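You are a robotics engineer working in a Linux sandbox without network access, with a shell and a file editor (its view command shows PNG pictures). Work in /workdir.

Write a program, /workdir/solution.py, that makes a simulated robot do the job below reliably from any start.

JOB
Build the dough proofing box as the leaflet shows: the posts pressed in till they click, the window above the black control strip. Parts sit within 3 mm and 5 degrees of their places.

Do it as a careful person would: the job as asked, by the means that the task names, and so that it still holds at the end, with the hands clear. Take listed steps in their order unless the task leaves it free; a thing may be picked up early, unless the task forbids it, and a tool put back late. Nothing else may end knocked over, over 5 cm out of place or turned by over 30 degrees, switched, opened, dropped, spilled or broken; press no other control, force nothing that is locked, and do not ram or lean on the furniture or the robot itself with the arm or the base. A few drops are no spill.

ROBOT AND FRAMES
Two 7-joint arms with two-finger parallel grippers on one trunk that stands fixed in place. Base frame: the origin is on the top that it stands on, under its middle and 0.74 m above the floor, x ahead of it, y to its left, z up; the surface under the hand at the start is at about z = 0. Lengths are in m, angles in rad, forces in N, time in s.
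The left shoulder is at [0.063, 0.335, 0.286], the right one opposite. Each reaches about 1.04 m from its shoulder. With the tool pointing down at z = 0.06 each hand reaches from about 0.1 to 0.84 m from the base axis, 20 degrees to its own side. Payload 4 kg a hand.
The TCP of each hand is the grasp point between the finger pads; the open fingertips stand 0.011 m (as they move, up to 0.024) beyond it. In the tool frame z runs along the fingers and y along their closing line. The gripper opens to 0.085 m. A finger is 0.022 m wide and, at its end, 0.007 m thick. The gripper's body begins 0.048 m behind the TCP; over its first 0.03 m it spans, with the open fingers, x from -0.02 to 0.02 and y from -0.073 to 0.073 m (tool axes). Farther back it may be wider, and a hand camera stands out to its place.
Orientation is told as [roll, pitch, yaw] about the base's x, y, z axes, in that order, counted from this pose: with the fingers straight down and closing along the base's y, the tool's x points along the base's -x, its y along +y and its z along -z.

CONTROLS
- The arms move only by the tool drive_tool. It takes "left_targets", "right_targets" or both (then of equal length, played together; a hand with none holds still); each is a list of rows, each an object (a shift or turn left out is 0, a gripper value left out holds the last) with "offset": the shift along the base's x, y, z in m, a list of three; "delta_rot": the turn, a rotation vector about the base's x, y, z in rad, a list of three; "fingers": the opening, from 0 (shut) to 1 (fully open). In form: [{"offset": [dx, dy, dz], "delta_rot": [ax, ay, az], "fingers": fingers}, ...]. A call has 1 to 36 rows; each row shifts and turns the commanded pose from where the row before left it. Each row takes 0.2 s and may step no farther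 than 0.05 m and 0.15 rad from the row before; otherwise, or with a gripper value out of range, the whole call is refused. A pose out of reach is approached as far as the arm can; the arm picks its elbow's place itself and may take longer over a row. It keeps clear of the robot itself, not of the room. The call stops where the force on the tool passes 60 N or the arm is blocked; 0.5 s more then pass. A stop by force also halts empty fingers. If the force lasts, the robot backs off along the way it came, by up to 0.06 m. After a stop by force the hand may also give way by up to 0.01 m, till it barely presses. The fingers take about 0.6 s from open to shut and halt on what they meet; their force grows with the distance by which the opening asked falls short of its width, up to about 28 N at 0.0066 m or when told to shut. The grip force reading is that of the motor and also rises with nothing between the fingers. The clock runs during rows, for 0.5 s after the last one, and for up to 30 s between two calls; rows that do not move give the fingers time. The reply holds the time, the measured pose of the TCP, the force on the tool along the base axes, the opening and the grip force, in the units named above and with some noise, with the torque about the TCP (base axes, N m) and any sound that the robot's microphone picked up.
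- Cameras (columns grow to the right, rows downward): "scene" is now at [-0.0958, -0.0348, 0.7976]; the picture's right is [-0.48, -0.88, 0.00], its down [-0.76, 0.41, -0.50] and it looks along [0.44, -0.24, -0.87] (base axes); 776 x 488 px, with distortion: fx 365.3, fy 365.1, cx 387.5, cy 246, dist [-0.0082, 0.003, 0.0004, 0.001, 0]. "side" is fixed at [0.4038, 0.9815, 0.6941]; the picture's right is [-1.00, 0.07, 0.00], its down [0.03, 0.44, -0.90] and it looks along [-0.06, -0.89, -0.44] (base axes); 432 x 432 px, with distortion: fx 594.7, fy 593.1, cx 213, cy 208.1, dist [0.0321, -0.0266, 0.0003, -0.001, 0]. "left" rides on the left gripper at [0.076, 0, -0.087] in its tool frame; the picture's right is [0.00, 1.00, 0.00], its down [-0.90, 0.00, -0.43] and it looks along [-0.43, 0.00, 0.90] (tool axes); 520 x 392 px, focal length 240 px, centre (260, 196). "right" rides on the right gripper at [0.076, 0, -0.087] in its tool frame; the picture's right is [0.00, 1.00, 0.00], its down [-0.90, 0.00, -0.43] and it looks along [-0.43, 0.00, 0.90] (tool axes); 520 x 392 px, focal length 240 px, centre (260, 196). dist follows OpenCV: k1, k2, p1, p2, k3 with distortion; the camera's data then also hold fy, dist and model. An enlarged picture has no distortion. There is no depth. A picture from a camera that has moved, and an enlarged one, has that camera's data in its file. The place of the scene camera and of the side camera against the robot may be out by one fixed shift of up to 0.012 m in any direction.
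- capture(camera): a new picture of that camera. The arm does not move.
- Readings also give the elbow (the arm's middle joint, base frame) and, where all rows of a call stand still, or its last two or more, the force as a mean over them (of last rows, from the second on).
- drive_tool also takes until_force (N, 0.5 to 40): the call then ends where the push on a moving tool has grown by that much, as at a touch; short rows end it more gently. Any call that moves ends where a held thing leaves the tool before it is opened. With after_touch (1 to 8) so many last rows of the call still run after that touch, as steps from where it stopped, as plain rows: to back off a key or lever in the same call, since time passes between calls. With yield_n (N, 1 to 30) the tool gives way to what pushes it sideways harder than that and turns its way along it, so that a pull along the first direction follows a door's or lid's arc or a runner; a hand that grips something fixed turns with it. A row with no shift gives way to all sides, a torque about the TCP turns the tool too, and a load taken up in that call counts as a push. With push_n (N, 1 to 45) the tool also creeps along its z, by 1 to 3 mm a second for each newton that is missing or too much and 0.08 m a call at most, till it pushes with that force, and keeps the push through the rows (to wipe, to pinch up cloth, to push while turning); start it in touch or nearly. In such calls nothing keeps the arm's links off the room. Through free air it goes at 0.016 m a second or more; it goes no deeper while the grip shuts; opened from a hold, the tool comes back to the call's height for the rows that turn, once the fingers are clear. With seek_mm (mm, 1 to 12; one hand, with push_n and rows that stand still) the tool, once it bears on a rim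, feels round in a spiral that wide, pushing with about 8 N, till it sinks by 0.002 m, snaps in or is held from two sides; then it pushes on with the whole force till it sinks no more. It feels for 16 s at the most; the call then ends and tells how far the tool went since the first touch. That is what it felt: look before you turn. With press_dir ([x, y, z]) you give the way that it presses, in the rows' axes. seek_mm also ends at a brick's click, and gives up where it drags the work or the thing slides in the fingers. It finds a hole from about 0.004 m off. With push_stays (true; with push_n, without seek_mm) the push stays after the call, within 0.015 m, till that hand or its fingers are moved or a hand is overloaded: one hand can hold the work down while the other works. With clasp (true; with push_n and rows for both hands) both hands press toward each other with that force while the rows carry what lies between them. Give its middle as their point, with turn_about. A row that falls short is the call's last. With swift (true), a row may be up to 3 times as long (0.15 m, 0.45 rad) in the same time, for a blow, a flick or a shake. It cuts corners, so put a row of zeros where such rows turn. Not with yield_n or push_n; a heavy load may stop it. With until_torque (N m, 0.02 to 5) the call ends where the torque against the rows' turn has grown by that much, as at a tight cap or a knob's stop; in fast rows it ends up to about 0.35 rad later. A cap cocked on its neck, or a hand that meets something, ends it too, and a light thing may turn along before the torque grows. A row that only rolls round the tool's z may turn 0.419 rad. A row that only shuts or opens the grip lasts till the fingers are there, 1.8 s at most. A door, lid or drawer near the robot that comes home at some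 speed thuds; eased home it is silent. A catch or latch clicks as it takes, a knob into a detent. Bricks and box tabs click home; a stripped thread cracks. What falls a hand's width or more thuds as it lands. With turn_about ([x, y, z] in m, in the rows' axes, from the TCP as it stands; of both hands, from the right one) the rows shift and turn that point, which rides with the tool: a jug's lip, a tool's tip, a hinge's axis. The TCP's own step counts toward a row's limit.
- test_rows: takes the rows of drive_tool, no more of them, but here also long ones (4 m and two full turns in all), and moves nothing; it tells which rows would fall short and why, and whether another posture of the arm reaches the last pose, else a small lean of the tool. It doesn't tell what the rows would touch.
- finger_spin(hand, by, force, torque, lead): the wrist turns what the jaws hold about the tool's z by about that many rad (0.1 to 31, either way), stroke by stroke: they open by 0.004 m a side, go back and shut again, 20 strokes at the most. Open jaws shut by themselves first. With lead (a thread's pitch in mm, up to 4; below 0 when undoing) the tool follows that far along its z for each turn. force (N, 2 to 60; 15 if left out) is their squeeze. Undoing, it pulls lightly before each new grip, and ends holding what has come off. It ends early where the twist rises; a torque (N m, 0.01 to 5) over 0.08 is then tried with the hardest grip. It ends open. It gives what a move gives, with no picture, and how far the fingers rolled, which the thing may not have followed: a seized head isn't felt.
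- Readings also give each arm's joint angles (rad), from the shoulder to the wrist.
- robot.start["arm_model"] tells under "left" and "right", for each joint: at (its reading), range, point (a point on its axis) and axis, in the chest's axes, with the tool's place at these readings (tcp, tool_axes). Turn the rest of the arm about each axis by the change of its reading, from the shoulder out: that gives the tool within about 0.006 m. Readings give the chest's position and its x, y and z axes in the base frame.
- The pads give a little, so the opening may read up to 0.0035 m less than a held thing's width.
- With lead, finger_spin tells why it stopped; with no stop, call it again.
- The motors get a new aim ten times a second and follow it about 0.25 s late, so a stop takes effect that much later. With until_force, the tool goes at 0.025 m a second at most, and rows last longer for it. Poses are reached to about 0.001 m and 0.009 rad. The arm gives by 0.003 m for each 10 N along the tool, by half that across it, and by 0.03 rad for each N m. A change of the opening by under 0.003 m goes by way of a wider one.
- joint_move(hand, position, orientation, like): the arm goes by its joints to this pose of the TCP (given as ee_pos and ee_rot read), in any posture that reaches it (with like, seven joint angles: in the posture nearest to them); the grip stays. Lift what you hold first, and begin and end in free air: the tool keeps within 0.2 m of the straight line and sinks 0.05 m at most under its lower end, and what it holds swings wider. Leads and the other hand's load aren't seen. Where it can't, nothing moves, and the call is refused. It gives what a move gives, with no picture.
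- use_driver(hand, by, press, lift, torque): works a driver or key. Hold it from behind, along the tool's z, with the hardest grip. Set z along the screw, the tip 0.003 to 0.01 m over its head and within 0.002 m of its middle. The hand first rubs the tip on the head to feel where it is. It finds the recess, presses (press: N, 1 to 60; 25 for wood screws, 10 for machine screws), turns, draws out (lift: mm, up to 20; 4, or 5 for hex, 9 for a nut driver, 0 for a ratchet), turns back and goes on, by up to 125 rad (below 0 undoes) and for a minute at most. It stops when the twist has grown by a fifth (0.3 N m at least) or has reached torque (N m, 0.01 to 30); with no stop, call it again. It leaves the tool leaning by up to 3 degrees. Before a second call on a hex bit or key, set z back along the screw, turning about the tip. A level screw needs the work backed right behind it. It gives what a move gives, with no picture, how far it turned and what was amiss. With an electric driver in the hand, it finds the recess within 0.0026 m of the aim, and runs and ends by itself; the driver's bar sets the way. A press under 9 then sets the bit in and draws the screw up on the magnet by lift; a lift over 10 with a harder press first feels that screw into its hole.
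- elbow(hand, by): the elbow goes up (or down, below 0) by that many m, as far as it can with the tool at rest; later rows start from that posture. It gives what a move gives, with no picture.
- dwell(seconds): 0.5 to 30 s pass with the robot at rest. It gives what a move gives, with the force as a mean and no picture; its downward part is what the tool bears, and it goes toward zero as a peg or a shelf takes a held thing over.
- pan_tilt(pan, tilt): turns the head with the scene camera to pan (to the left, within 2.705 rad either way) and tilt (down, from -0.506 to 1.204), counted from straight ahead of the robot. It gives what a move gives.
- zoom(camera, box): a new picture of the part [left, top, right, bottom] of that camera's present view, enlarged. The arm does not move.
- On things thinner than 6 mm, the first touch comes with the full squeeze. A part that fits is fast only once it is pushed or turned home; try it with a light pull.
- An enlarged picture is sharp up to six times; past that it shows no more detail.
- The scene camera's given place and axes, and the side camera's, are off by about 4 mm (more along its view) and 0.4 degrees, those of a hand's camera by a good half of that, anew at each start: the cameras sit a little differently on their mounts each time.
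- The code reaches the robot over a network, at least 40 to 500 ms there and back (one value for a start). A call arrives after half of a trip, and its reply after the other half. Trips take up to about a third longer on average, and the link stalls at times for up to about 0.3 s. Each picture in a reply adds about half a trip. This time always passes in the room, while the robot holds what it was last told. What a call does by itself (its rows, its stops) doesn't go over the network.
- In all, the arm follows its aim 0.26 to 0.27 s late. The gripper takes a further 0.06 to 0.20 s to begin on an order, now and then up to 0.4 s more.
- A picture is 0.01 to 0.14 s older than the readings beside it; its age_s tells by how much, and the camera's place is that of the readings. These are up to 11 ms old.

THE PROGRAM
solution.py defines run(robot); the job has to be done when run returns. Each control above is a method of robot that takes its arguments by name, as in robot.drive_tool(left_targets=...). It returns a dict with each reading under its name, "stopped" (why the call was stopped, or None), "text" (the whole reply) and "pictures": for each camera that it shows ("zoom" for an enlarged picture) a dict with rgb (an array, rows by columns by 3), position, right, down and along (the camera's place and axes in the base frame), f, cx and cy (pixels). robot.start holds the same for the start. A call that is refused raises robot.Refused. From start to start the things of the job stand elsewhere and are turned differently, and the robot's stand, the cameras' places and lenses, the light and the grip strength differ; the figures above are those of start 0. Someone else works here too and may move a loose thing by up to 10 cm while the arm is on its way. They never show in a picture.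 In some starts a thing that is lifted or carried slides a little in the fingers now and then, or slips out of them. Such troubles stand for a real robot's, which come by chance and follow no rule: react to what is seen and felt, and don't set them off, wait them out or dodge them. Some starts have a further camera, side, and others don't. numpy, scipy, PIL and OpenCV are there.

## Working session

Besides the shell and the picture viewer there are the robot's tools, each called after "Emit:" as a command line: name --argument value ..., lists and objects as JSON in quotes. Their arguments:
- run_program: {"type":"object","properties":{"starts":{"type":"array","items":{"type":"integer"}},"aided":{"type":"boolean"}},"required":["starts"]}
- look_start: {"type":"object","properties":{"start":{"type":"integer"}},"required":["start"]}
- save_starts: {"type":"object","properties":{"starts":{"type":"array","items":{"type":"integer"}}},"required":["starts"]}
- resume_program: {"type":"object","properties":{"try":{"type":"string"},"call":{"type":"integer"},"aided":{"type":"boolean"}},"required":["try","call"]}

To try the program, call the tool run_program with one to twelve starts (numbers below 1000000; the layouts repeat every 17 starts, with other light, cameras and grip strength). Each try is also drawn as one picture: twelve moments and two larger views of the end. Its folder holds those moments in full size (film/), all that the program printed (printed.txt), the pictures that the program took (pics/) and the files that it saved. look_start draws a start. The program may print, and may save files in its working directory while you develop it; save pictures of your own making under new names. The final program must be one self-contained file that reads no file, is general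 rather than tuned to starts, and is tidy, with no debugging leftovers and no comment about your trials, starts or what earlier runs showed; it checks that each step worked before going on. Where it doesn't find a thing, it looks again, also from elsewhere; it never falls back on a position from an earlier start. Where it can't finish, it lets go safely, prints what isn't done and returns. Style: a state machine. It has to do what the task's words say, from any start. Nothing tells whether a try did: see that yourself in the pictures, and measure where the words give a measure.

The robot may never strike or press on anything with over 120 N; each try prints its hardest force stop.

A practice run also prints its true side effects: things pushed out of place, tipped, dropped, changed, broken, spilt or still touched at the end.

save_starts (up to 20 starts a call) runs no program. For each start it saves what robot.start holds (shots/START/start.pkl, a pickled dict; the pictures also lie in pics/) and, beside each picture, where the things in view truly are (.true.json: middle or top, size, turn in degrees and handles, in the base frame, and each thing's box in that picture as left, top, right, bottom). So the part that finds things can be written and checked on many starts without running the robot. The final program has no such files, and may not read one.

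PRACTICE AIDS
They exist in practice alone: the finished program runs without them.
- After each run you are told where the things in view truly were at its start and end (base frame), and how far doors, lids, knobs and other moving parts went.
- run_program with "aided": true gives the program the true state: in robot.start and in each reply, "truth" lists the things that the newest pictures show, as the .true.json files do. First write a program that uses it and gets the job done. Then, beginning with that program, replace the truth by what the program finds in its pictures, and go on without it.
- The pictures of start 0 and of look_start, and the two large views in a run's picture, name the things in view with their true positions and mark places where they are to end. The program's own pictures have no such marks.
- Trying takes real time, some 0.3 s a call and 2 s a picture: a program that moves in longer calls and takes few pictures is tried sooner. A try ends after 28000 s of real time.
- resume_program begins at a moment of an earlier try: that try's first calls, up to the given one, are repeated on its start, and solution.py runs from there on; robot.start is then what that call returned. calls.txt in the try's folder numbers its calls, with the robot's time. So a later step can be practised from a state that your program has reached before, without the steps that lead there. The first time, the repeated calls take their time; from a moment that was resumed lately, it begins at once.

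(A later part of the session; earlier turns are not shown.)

View /workdir/tmp/m0.png

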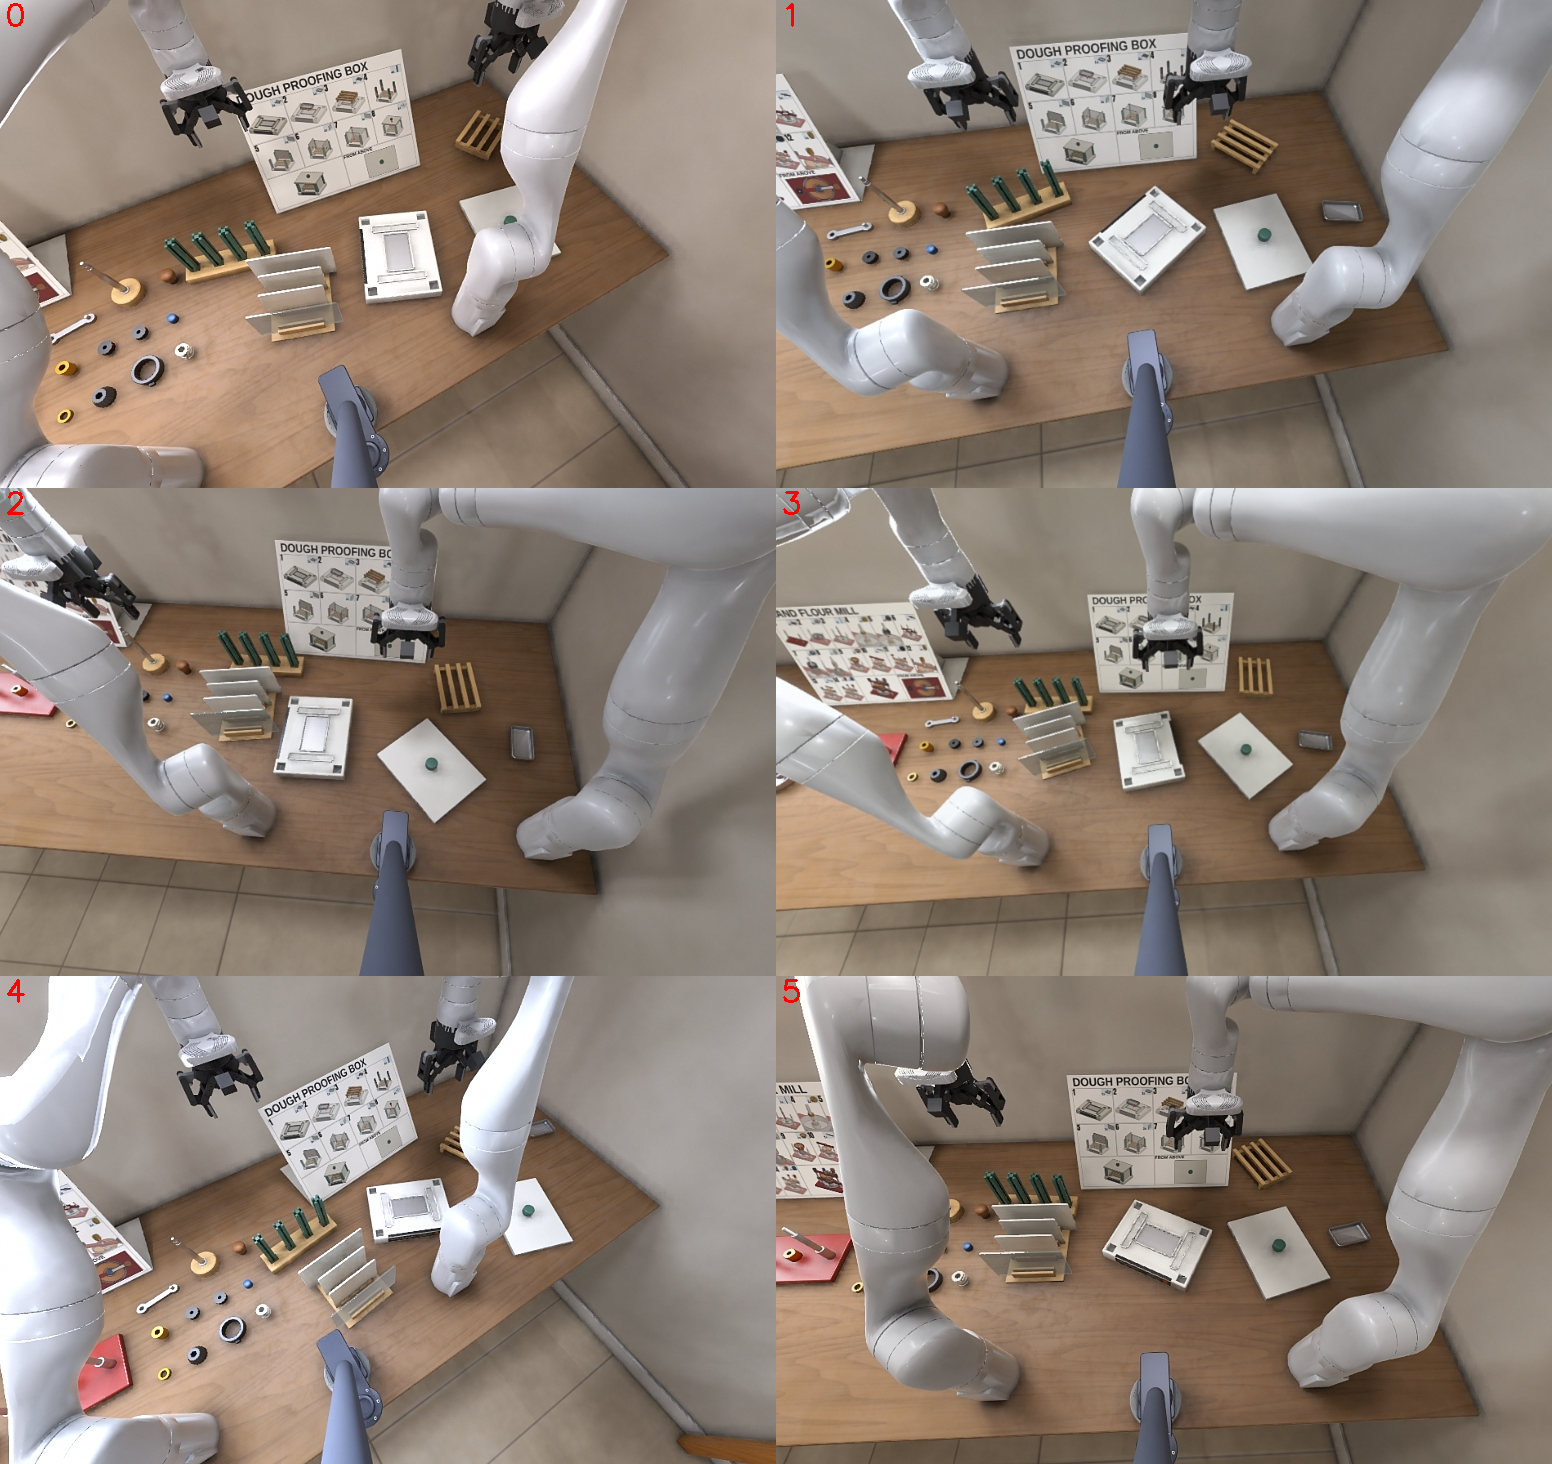

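View /workdir/tmp/m1.png

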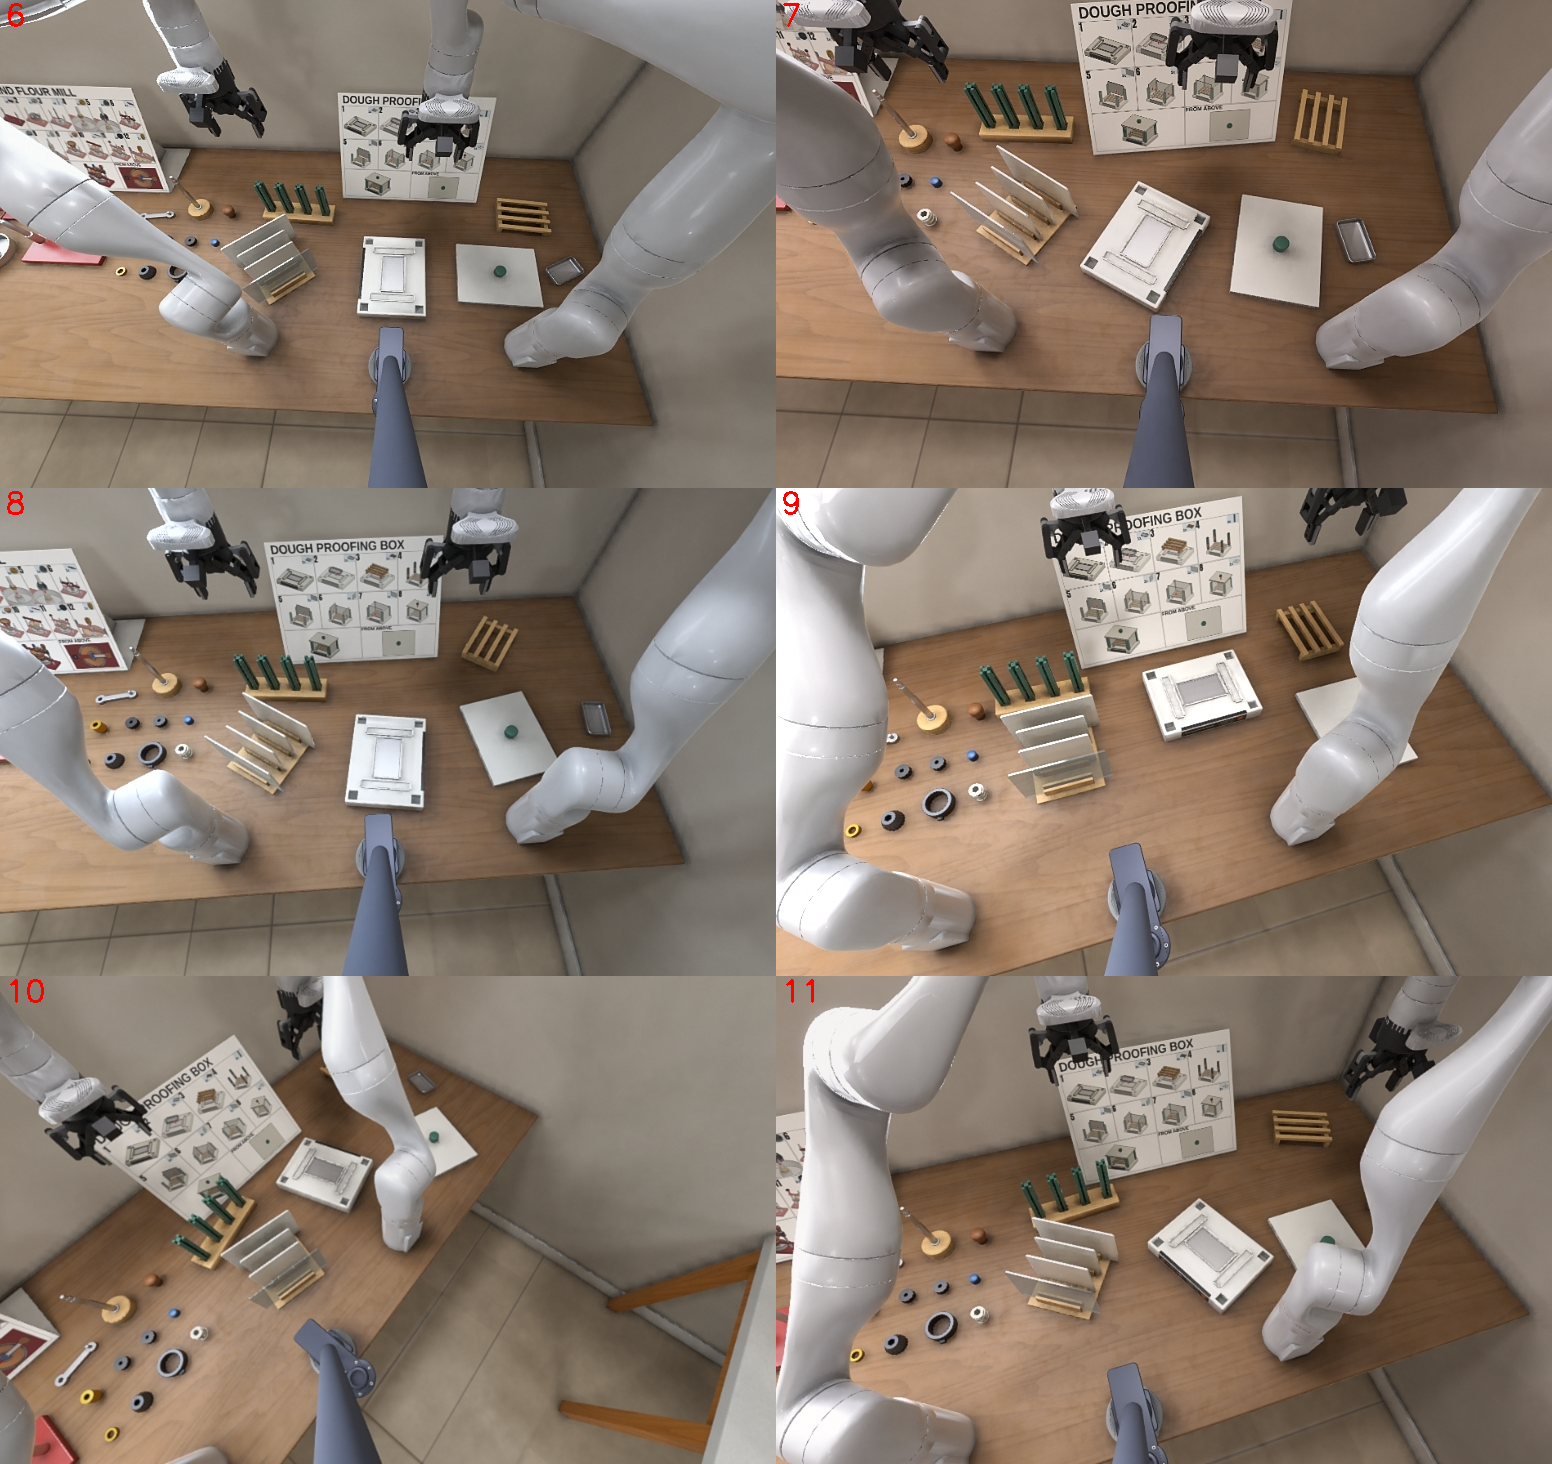

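View /workdir/tmp/m2.png

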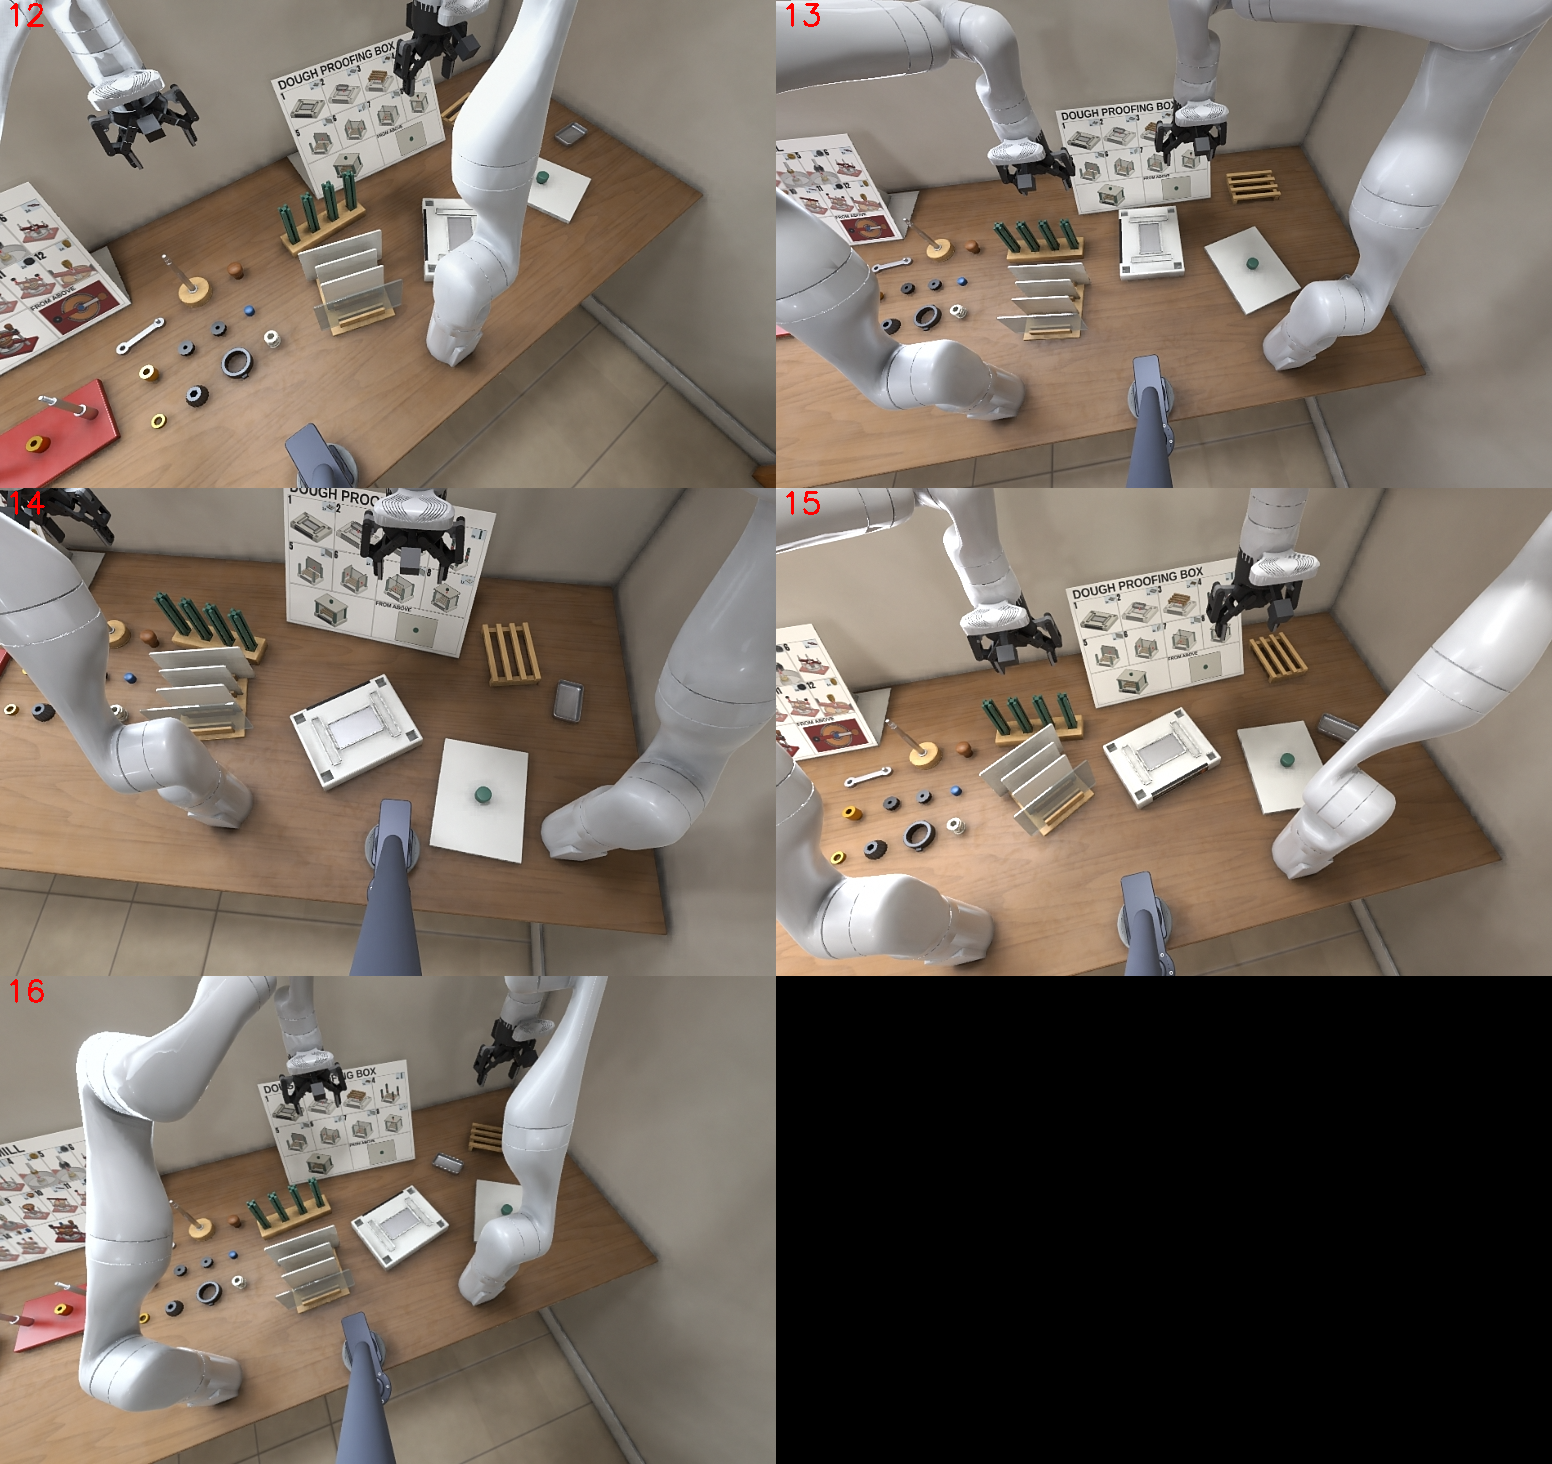

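```bash
cd /workdir; cat > solution.py <<'E'
import numpy as np
def run(robot):
    print(robot.start.get('truth'))
    r=robot.drive_tool(left_targets=[{"offset":[0,0.04,0.02]}]*6, right_targets=[{"offset":[0,0.0,0.0]}]*6)
    print(r['text'], r.keys(), r['pictures'].keys())
    r=robot.zoom(camera='scene',box=[225,45,425,215]); print(r['text'])
    r=robot.zoom(camera='scene',box=[235,70,335,150])
    r=robot.zoom(camera='scene',box=[320,55,420,135])
    r=robot.zoom(camera='scene',box=[245,120,345,200])
    r=robot.zoom(camera='scene',box=[325,100,425,180])
    r=robot.zoom(camera='scene',box=[280,160,345,205])
    r=robot.zoom(camera='scene',box=[345,205,455,310])
    r=robot.zoom(camera='scene',box=[240,240,350,345])
    r=robot.zoom(camera='scene',box=[160,210,280,290])
    print({k:(v if k!='rgb' else v.shape) for k,v in r['pictures']['zoom'].items()})
    print(r.keys())
E
```

```text
(no output)
```

Emit:
run_program --starts '[0]' --aided true

```text
start 0: the program ran to its end; ended at 5 s after 10 calls; force stops 0; side effects: none; picture: runs/002_start0/film.png
truly, at the start (base frame, m): proofer base middle [0.264, -0.251, 0.02], turned 158.0 degrees; water pan middle [0.336, -0.731, 0.008], turned -141.0 degrees; slatted rack middle [0.5, -0.672, 0.015], turned 120.0 degrees; proofer lid middle [0.206, -0.542, 0.019], turned 170.0 degrees; clear window panel middle [0.209, 0.02, 0.065], turned -108.0 degrees; short side panel middle [0.249, 0.007, 0.065], turned -108.0 degrees; short side panel middle [0.289, -0.007, 0.065], turned -108.0 degrees; long back panel middle [0.329, -0.02, 0.065], turned -108.0 degrees; corner post middle [0.461, 0.189, 0.076], turned -103.0 degrees; corner post middle [0.448, 0.135, 0.076], turned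 -103.0 degrees; corner post middle [0.436, 0.082, 0.076], turned -103.0 degrees; corner post middle [0.423, 0.028, 0.076], turned -103.0 degrees; post stand middle [0.442, 0.108, 0.013], turned -103.0 degrees; leaflet middle [0.607, -0.252, 0.133], turned -95.0 degrees; crank knob middle [0.469, 0.25, 0.021], turned 90.0 degrees; panel stand middle [0.269, 0.0, 0.015], turned -108.0 degrees
truly, at the end (base frame, m): proofer base middle [0.264, -0.251, 0.02], turned 158.0 degrees; water pan middle [0.336, -0.731, 0.008], turned -141.0 degrees; slatted rack middle [0.5, -0.672, 0.015], turned 120.0 degrees; proofer lid middle [0.206, -0.542, 0.019], turned 170.0 degrees; clear window panel middle [0.209, 0.02, 0.065], turned -108.0 degrees; short side panel middle [0.249, 0.007, 0.065], turned -108.0 degrees; short side panel middle [0.289, -0.007, 0.065], turned -108.0 degrees; long back panel middle [0.329, -0.02, 0.065], turned -108.0 degrees; corner post middle [0.461, 0.189, 0.076], turned -103.0 degrees; corner post middle [0.448, 0.135, 0.076], turned -103.0 degrees; corner post middle [0.436, 0.082, 0.076], turned -103.0 degrees; corner post middle [0.423, 0.028, 0.076], turned -103.0 degrees; spindle middle [0.479, 0.345, 0.085], turned -90.0 degrees; crank knob middle [0.469, 0.25, 0.021], turned 90.0 degrees; spindle stand middle [0.479, 0.345, 0.013], turned 90.0 degrees; leaflet middle [0.607, -0.252, 0.133], turned -95.0 degrees
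 0, 'foot_top_z': [0.008, 0.143]}, {'name': 'corner post', 'centre': [0.423, 0.028, 0.076], 'size': [0.02, 0.02, 0.135], 'yaw': -103.0, 'tilt': 0, 'foot_top_z': [0.008, 0.143]}, {'name': 'post stand', 'centre': [0.442, 0.108, 0.013], 'size': [0.21, 0.06, 0.026], 'yaw': -103.0, 'tilt': 0, 'foot_top_z': [0.0, 0.026]}, {'name': 'leaflet', 'centre': [0.607, -0.252, 0.133], 'size': [0.42, 0.193, 0.265], 'yaw': -95.0, 'tilt': 0, 'foot_top_z': [0.0, 0.265]}, {'name': 'crank knob', 'centre': [0.469, 0.25, 0.021], 'size': [0.032, 0.032, 0.041], 'yaw': 90.0, 'tilt': 0, 'foot_top_z': [0.0, 0.041]}, {'name': 'panel stand', 'centre': [0.269, 0.0, 0.015], 'size': [0.14, 0.164, 0.03], 'yaw': -108.0, 'tilt': 0, 'foot_top_z': [0.0, 0.03]}]
clock: 2.6
left_ee_pos: [0.5444, 0.2345, 0.412]
left_ee_rot: [0.0, 0.0, 0.002]
left_wrist_force: [0.1, 0.9, -0.5]
left_torque: [-0.04, 0.05, 0.01]
left_opening: 0.0852
left_grasp_force: 0.1
left_joint angles: [0.047, 0.473, -0.291, 0.923, 0.134, 1.761, 2.859]
left_elbow: [0.2497, 0.3291, 0.66]
right_ee_pos: [0.4137, -0.567, 0.3068]
right_ee_rot: [0.0, 0.0, 0.0]
right_wrist_force: [0.2, -0.3, 0.1]
right_torque: [0.01, -0.01, 0.02]
right_opening: 0.0849
right_grasp_force: 0.0
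right_joint angles: [-0.26, 0.298, 0.456, 1.529, -0.133, 1.346, -2.414]
right_elbow: [0.1798, -0.3678, 0.6866]
left joints allow a turn about the tool's z of: [0.175, -6.283]
right joints allow a turn about the tool's z of: [0.698, -6.283]
chest position: [0.0001, 0.0, 0.2859]
chest axes: [[1.0, 0.0, 0.0], [0.0, 1.0, 0.0], [0.0, 0.0, 1.0]]
head pan, tilt: [-0.496, 1.051] dict_keys(['stopped', 'text', 'clock', 'left_ee_pos', 'left_ee_rot', 'left_wrist_force', 'left_torque', 'left_opening', 'left_grasp_force', 'left_joint angles', 'left_elbow', 'right_ee_pos', 'right_ee_rot', 'right_wrist_force', 'right_torque', 'right_opening', 'right_grasp_force', 'right_joint angles', 'right_elbow', "left joints allow a turn about the tool's z of", "right joints allow a turn about the tool's z of", 'chest position', 'chest axes', 'head pan, tilt', 'truth', 'pictures']) dict_keys([])
2.85 times; it has an f, cx and cy of its own
{'position': array([-0.0958, -0.0347,  0.7976]), 'right': array([-0.4759, -0.8795,  0.    ]), 'down': array([-0.7634,  0.4131, -0.4966]), 'along': array([ 0.4368, -0.2363, -0.868 ]), 'f': 2216.0, 'cx': 1407.9, 'cy': 219.5, 'age_s': 0.039, 'rgb': (487, 776, 3)}
dict_keys(['stopped', 'text', '6.07 times; it has an f, cx and cy of its own', 'truth', 'pictures'])
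```

```bash
cd /workdir; ls -R runs | head -70; cat runs/002_start0/calls.txt
```

```text
runs:
002_start0

runs/002_start0:
calls.txt
film
film.png
pics
printed.txt
solution.py

runs/002_start0/film:
00_0s.png
01_0s.png
02_0s.png
03_0s.png
04_0s.png
05_0s.png
06_5s.png
07_5s.png
08_5s.png
09_5s.png
10_5s.png
11_5s.png

runs/002_start0/pics:
000_left.json
000_left.png
000_right.json
000_right.png
000_scene.json
000_scene.png
000_side.json
000_side.png
002_zoom.json
002_zoom.png
003_zoom.json
003_zoom.png
004_zoom.json
004_zoom.png
005_zoom.json
005_zoom.png
006_zoom.json
006_zoom.png
007_zoom.json
007_zoom.png
008_zoom.json
008_zoom.png
009_zoom.json
009_zoom.png
010_zoom.json
010_zoom.png
1 2.6 s drive_tool
2 2.8 s zoom
3 3.0 s zoom
4 3.4 s zoom
5 3.7 s zoom
6 3.9 s zoom
7 4.1 s zoom
8 4.4 s zoom
9 4.6 s zoom
10 4.9 s zoom
```

```bash
cd /workdir; cat > tmp/mm.py <<'E'
import sys,cv2,numpy as np
# usage: mm.py out cols files...
out=sys.argv[1]; cols=int(sys.argv[2]); fs=sys.argv[3:]
ims=[cv2.imread(f) for f in fs]
H=max(i.shape[0] for i in ims); W=max(i.shape[1] for i in ims)
rows=(len(ims)+cols-1)//cols
M=np.zeros((rows*H,cols*W,3),np.uint8)
for k,(i,f) in enumerate(zip(ims,fs)):
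    r,c=divmod(k,cols); M[r*H:r*H+i.shape[0],c*W:c*W+i.shape[1]]=i
    cv2.putText(M,f.split('/')[-1][:-4],(c*W+3,r*H+14),0,0.45,(0,0,255),1)
cv2.imwrite(out,M)
E
P=runs/002_start0/pics; python3 tmp/mm.py tmp/a.png 2 $P/003_zoom.png $P/004_zoom.png $P/005_zoom.png $P/006_zoom.png;  python3 tmp/mm.py tmp/b.png 2 $P/007_zoom.png $P/008_zoom.png $P/009_zoom.png $P/010_zoom.png
```

```text
(no output)
```

View /workdir/tmp/a.png

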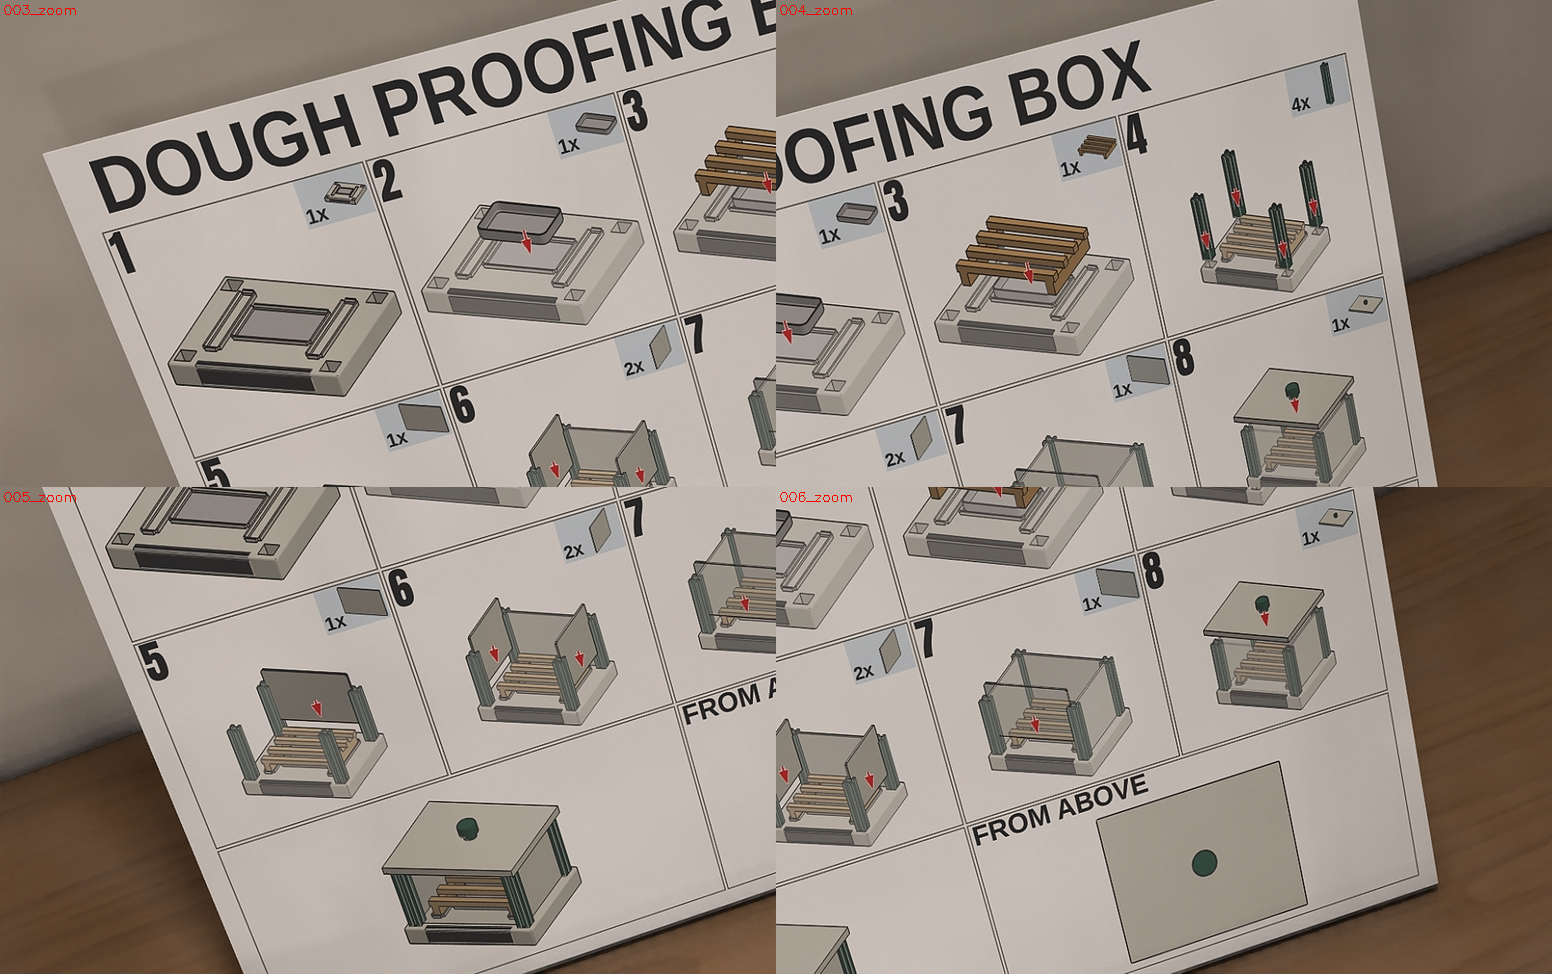

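View /workdir/tmp/b.png

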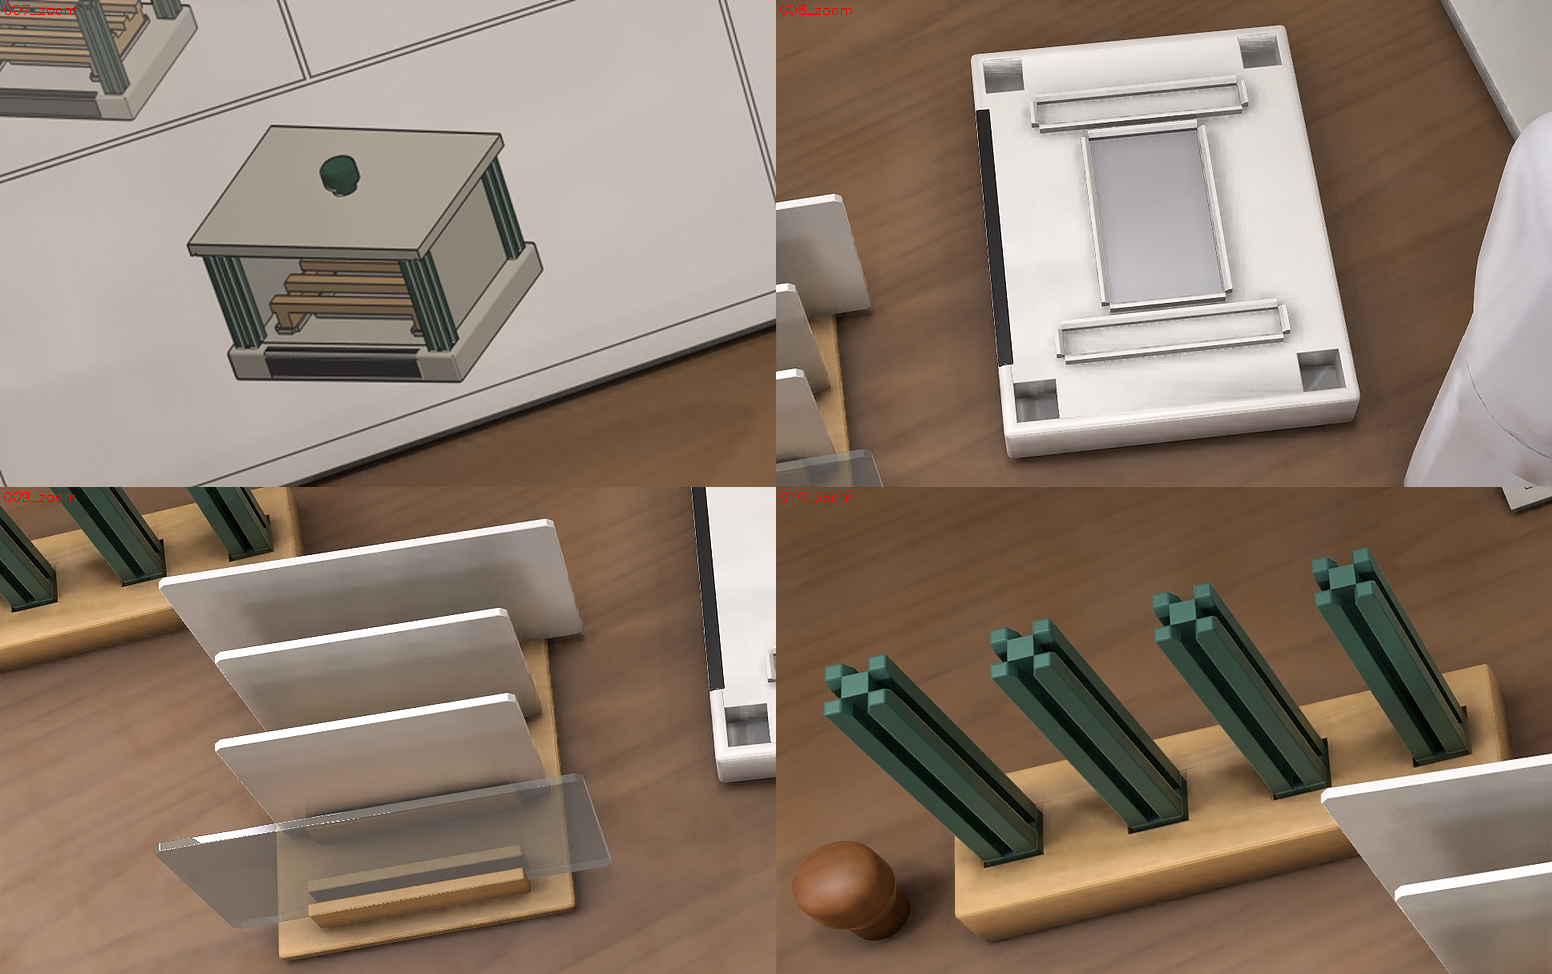

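Emit:
look_start --start 1

```text
clock: 0.0
left_ee_pos: [0.489, 0.2372, 0.2665]
left_ee_rot: [0.0, 0.0, 0.0]
left_wrist_force: [0.4, -0.5, -0.2]
left_torque: [-0.01, -0.01, 0.0]
left_opening: 0.0855
left_grasp_force: 0.1
left_joint angles: [-0.356, 0.482, -0.869, 1.546, 0.379, 1.29, 2.578]
left_elbow: [0.2385, 0.4036, 0.6611]
right_ee_pos: [0.4253, -0.175, 0.278]
right_ee_rot: [0.0, 0.0, 0.0]
right_wrist_force: [0.2, -0.4, 0.2]
right_torque: [-0.02, -0.02, 0.01]
right_opening: 0.0854
right_grasp_force: 0.1
right_joint angles: [-0.199, 0.344, -0.808, 1.655, 0.258, 1.255, 2.48]
right_elbow: [0.1925, -0.3635, 0.6851]
chest position: [-0.0002, -0.0002, 0.2858]
chest axes: [[1.0, 0.0004, 0.0], [-0.0004, 1.0, 0.0], [0.0, 0.0, 1.0]]
head pan, tilt: [-0.166, 1.122]
pictures: runs/003_start1/pics/000_scene.png, runs/003_start1/pics/000_right.png, runs/003_start1/pics/000_left.png, runs/003_start1/pics/000_side.png
```

View /workdir/runs/002_start0/film.png

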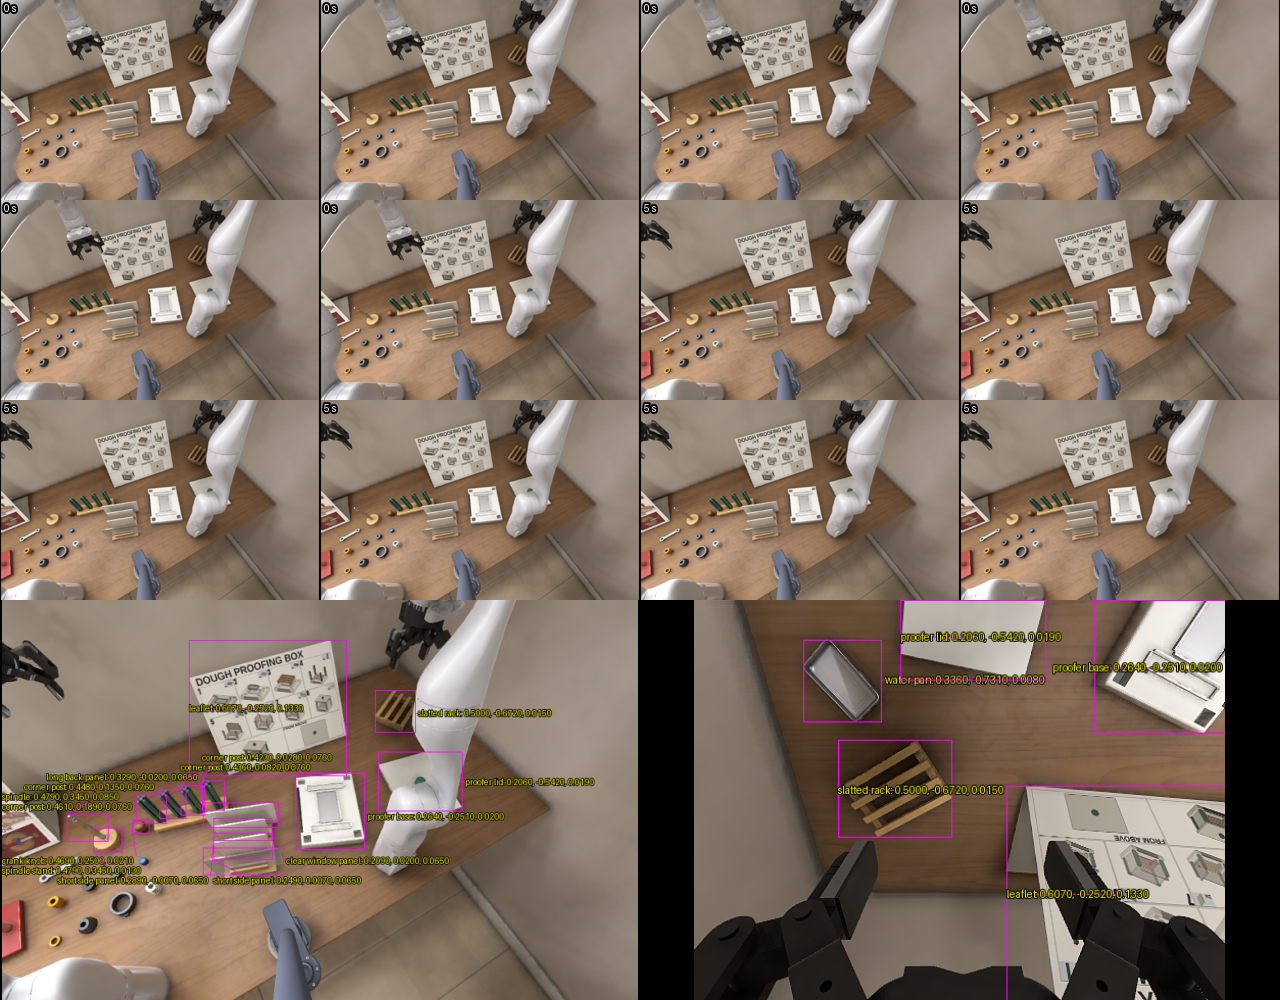

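```bash
cd /workdir; cat > tmp/common.py <<'E'
import numpy as np, pickle, time
from scipy.spatial.transform import Rotation as Rot
R0=np.diag([-1.,1,-1])
def rpy(r): return Rot.from_euler('xyz',r).as_matrix()@R0
class Bot:
    def __init__(s,robot):
        s.r=robot; s.last=robot.start; s.n=0
    def pose(s,h): return np.array(s.last[h+'_ee_pos']), rpy(s.last[h+'_ee_rot'])
    def go(s,h,p,R=None,fingers=None,step=0.04,tail=0,**kw):
        p0,Ra=s.pose(h)
        if R is None: R=Ra
        d=np.array(p)-p0; w=Rot.from_matrix(R@Ra.T).as_rotvec()
        n=int(max(np.linalg.norm(d)/step,np.linalg.norm(w)/0.14))+1
        rows=[{'offset':(d/n).tolist(),'delta_rot':(w/n).tolist()} for i in range(n)]+[{'offset':[0,0,0]} for i in range(tail)]
        if fingers is not None: rows[0]['fingers']=fingers
        r=s.r.drive_tool(**{h+'_targets':rows},**kw); s.last=r
        p1,R1=s.pose(h)
        print(h,'go',np.round(p,4),'err',np.round(1e3*(p1-p),1),np.round(1e3*Rot.from_matrix(R1@R.T).as_rotvec(),1),'F',r[h+'_wrist_force'],'op',r[h+'_opening'],r[h+'_grasp_force'],'q',r[h+'_joint angles'],'t',r['clock'],r['stopped'] or '', [ (k,v) for k,v in r.items() if k not in s.r.start and 'allow' not in k])
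        return r
    def grip(s,h,f):
        r=s.r.drive_tool(**{h+'_targets':[{'fingers':f}]}); s.last=r
        print(h,'grip',f,r[h+'_opening'],r[h+'_grasp_force'],r[h+'_wrist_force'],r['clock'],r['stopped']); return r
    def zoom(s,h,c,half,tag=None):
        u,v=c; W,H=(520,392) if h!='scene' else (776,488)
        hv=half*H/W
        u=min(max(u,half),W-half); v=min(max(v,hv),H-hv)
        r=s.r.zoom(camera=h,box=[int(u-half),int(v-hv),int(u+half),int(v+hv)])
        if tag: pickle.dump((r['pictures']['zoom'],r.get('truth'),s.last[h+'_ee_pos'] if h!='scene' else None,s.last[h+'_ee_rot'] if h!='scene' else None),open(tag+'.pkl','wb'))
        return r
    def cam(s,h):
        p,R=s.pose(h)
        A=np.array([[0,1,0],[-0.9026,0,-0.4304],[-0.4304,0,0.9026]])
        return p+R@np.array([0.0757,0,-0.087]), A@R.T
    def look(s,h,P,rad,tag=None):
        c,A=s.cam(h); q=A@(np.array(P)-c)
        return s.zoom(h,(260+240.3*q[0]/q[2],196+240.3*q[1]/q[2]),min(255,max(44,240*rad/q[2])),tag)
def yawR(a,pitch=0): return rpy([0,pitch,a])
E
cat tmp/common.py > solution.py; cat >> solution.py <<'E'
def run(robot):
    b=Bot(robot); t0=time.time()
    T={}
    for x in robot.start['truth']: T.setdefault(x['name'],[]).append(x)
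    b.go('left',[0.40,0.33,0.33])
    def views(h,name,P,z,rad,yaws):
        for i,a in enumerate(yaws):
            b.go(h,[P[0],P[1],z],yawR(a))
            b.look(h,P,rad,f'{name}{i}')
    views('right','base',T['proofer base'][0]['centre'],0.18,0.17,[0.6,2.0,3.0])
    b.go('right',[0.3,-0.2,0.25],yawR(1.5))
    views('right','lid',T['proofer lid'][0]['centre'],0.18,0.17,[1.2,2.8])
    views('right','pan',T['water pan'][0]['centre'],0.11,0.07,[2.5,1.3,0])
    b.go('right',[0.45,-0.45,0.25],yawR(0))
    views('right','rack',T['slatted rack'][0]['centre'],0.15,0.12,[-0.6,0.6])
    b.go('right',[0.4,-0.45,0.3],yawR(0))
    P=np.array(T['corner post'][1]['centre']); P[2]=0.13
    views('left','post',P,0.21,0.03,[0,0.9,1.8])
    P=np.array(T['short side panel'][0]['centre']); P[2]=0.08
    views('left','panel',P+[0.02,0,0],0.24,0.16,[2.6,1.57,0.5])
    print(time.time()-t0)
E
```

```text
(no output)
```

Emit:
run_program --starts '[1]' --aided true

```text
start 1: the program ran to its end; ended at 37 s after 36 calls; force stops 0; side effects: pressed on wallx- with the arm or base; picture: runs/004_start1/film.png
truly, at the start (base frame, m): proofer base middle [0.314, -0.047, 0.02], turned 127.0 degrees; water pan middle [0.313, -0.541, 0.008], turned -102.0 degrees; slatted rack middle [0.553, -0.348, 0.015], turned -136.0 degrees; proofer lid middle [0.27, -0.321, 0.019], turned 7.0 degrees; clear window panel middle [0.205, 0.246, 0.065], turned -90.0 degrees; short side panel middle [0.247, 0.246, 0.065], turned -90.0 degrees; short side panel middle [0.289, 0.246, 0.065], turned -90.0 degrees; long back panel middle [0.331, 0.245, 0.065], turned -90.0 degrees; corner post middle [0.428, 0.32, 0.076], turned -75.0 degrees; corner post middle [0.442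, 0.267, 0.076], turned -75.0 degrees; corner post middle [0.456, 0.213, 0.076], turned -75.0 degrees; corner post middle [0.471, 0.16, 0.076], turned -75.0 degrees; post stand middle [0.449, 0.24, 0.013], turned -75.0 degrees; crank knob middle [0.469, 0.45, 0.021], turned 90.0 degrees; leaflet middle [0.644, -0.007, 0.133], turned -92.0 degrees; panel stand middle [0.268, 0.246, 0.015], turned -90.0 degrees
truly, at the end (base frame, m): proofer base middle [0.314, -0.047, 0.02], turned 127.0 degrees; water pan middle [0.313, -0.541, 0.008], turned -102.0 degrees; slatted rack middle [0.553, -0.348, 0.015], turned -136.0 degrees; proofer lid middle [0.27, -0.321, 0.019], turned 7.0 degrees; clear window panel middle [0.205, 0.246, 0.065], turned -90.0 degrees; short side panel middle [0.247, 0.246, 0.065], turned -90.0 degrees; short side panel middle [0.289, 0.246, 0.065], turned -90.0 degrees; long back panel middle [0.331, 0.245, 0.065], turned -90.0 degrees; corner post middle [0.428, 0.32, 0.076], turned -75.0 degrees; corner post middle [0.442, 0.267, 0.076], turned -75.0 degrees; corner post middle [0.456, 0.213, 0.076], turned -75.0 degrees; corner post middle [0.471, 0.16, 0.076], turned -75.0 degrees; panel stand middle [0.268, 0.246, 0.015], turned -90.0 degrees; post stand middle [0.449, 0.24, 0.013], turned -75.0 degrees; feed worm middle [0.279, 0.46, 0.016], turned -90.0 degrees; spindle cap middle [0.369, 0.47, 0.009], turned 90.0 degrees
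, -0.4, 0.7] op 0.0854 0.1 q [-0.665, 1.395, -2.164, 2.194, 1.014, 1.908, 2.934] t 23.0 stopped in row 2 (right hand): the arm was blocked (forearm on something outside); the commanded pose is now the measured one [('the right forearm leant on something, up to 71 N', ''), ('hardest press of base, trunk or arm so far', '156 N'), ('stops so far', 5), ('stopped in row 2 (right hand)', 'the arm was blocked (forearm on something outside); the commanded pose is now the measured one')]
right go [ 0.4  -0.45  0.3 ] err [ -70.   149.7 -128. ] [  46.2   20.4 1450. ] F [0.1, 0.5, 0.4] op 0.0854 0.0 q [-0.635, 1.429, -2.208, 2.185, 1.011, 1.957, 2.868] t 24.9 stopped in row 2 (right hand): the arm was blocked (forearm on something outside); the commanded pose is now the measured one [('the right forearm leant on something, up to 50 N', ''), ('hardest press of base, trunk or arm so far', '156 N'), ('stops so far', 6), ('stopped in row 2 (right hand)', 'the arm was blocked (forearm on something outside); the commanded pose is now the measured one')]
left go [0.442 0.267 0.21 ] err [ 0.1 -1.4  1.2] [0. 2. 0.] F [-0.3, 0.3, 0.4] op 0.0855 0.0 q [-0.468, 0.429, -0.873, 1.819, 0.374, 1.068, 2.597] t 26.4  [('hardest press of base, trunk or arm so far', '156 N'), ('stops so far', 6)]
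left go [0.442 0.267 0.21 ] err [ 0.5  0.8 -0.7] [ 0.3 -2.8  2. ] F [-0.1, -0.6, 0.1] op 0.0855 0.0 q [-0.323, 0.367, -0.641, 1.829, 0.255, 1.026, 1.822] t 28.5  [('hardest press of base, trunk or arm so far', '156 N'), ('stops so far', 6)]
left go [0.442 0.267 0.21 ] err [-0.7  1.1  0.3] [ 1.3  3.4 -2. ] F [0.6, -0.1, -0.3] op 0.0855 0.1 q [-0.173, 0.33, -0.431, 1.831, 0.159, 1.019, 1.021] t 30.6  [('hardest press of base, trunk or arm so far', '156 N'), ('stops so far', 6)]
left go [0.267 0.246 0.24 ] err [-1.7 -1.6 -1.2] [-2.1 -3.4  1. ] F [-1.2, -0.4, 0.7] op 0.0855 0.0 q [-0.094, -0.126, -0.421, 2.199, -0.059, 1.054, 0.25] t 32.5  [('hardest press of base, trunk or arm so far', '156 N'), ('stops so far', 6)]
left go [0.267 0.246 0.24 ] err [0.6 0.6 0.7] [-0. -4. -8.] F [1.0, -0.5, 0.0] op 0.0855 0.1 q [0.03, -0.12, -0.305, 2.194, -0.04, 1.059, 1.265] t 34.9  [('hardest press of base, trunk or arm so far', '156 N'), ('stops so far', 6)]
left go [0.267 0.246 0.24 ] err [ 0.5  0.  -1.1] [ 3.6 -0.3  1. ] F [0.7, -0.1, 0.4] op 0.0855 0.0 q [0.154, -0.113, -0.202, 2.197, -0.023, 1.056, 2.295] t 37.1  [('hardest press of base, trunk or arm so far', '156 N'), ('stops so far', 6)]
48.20456671714783
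```

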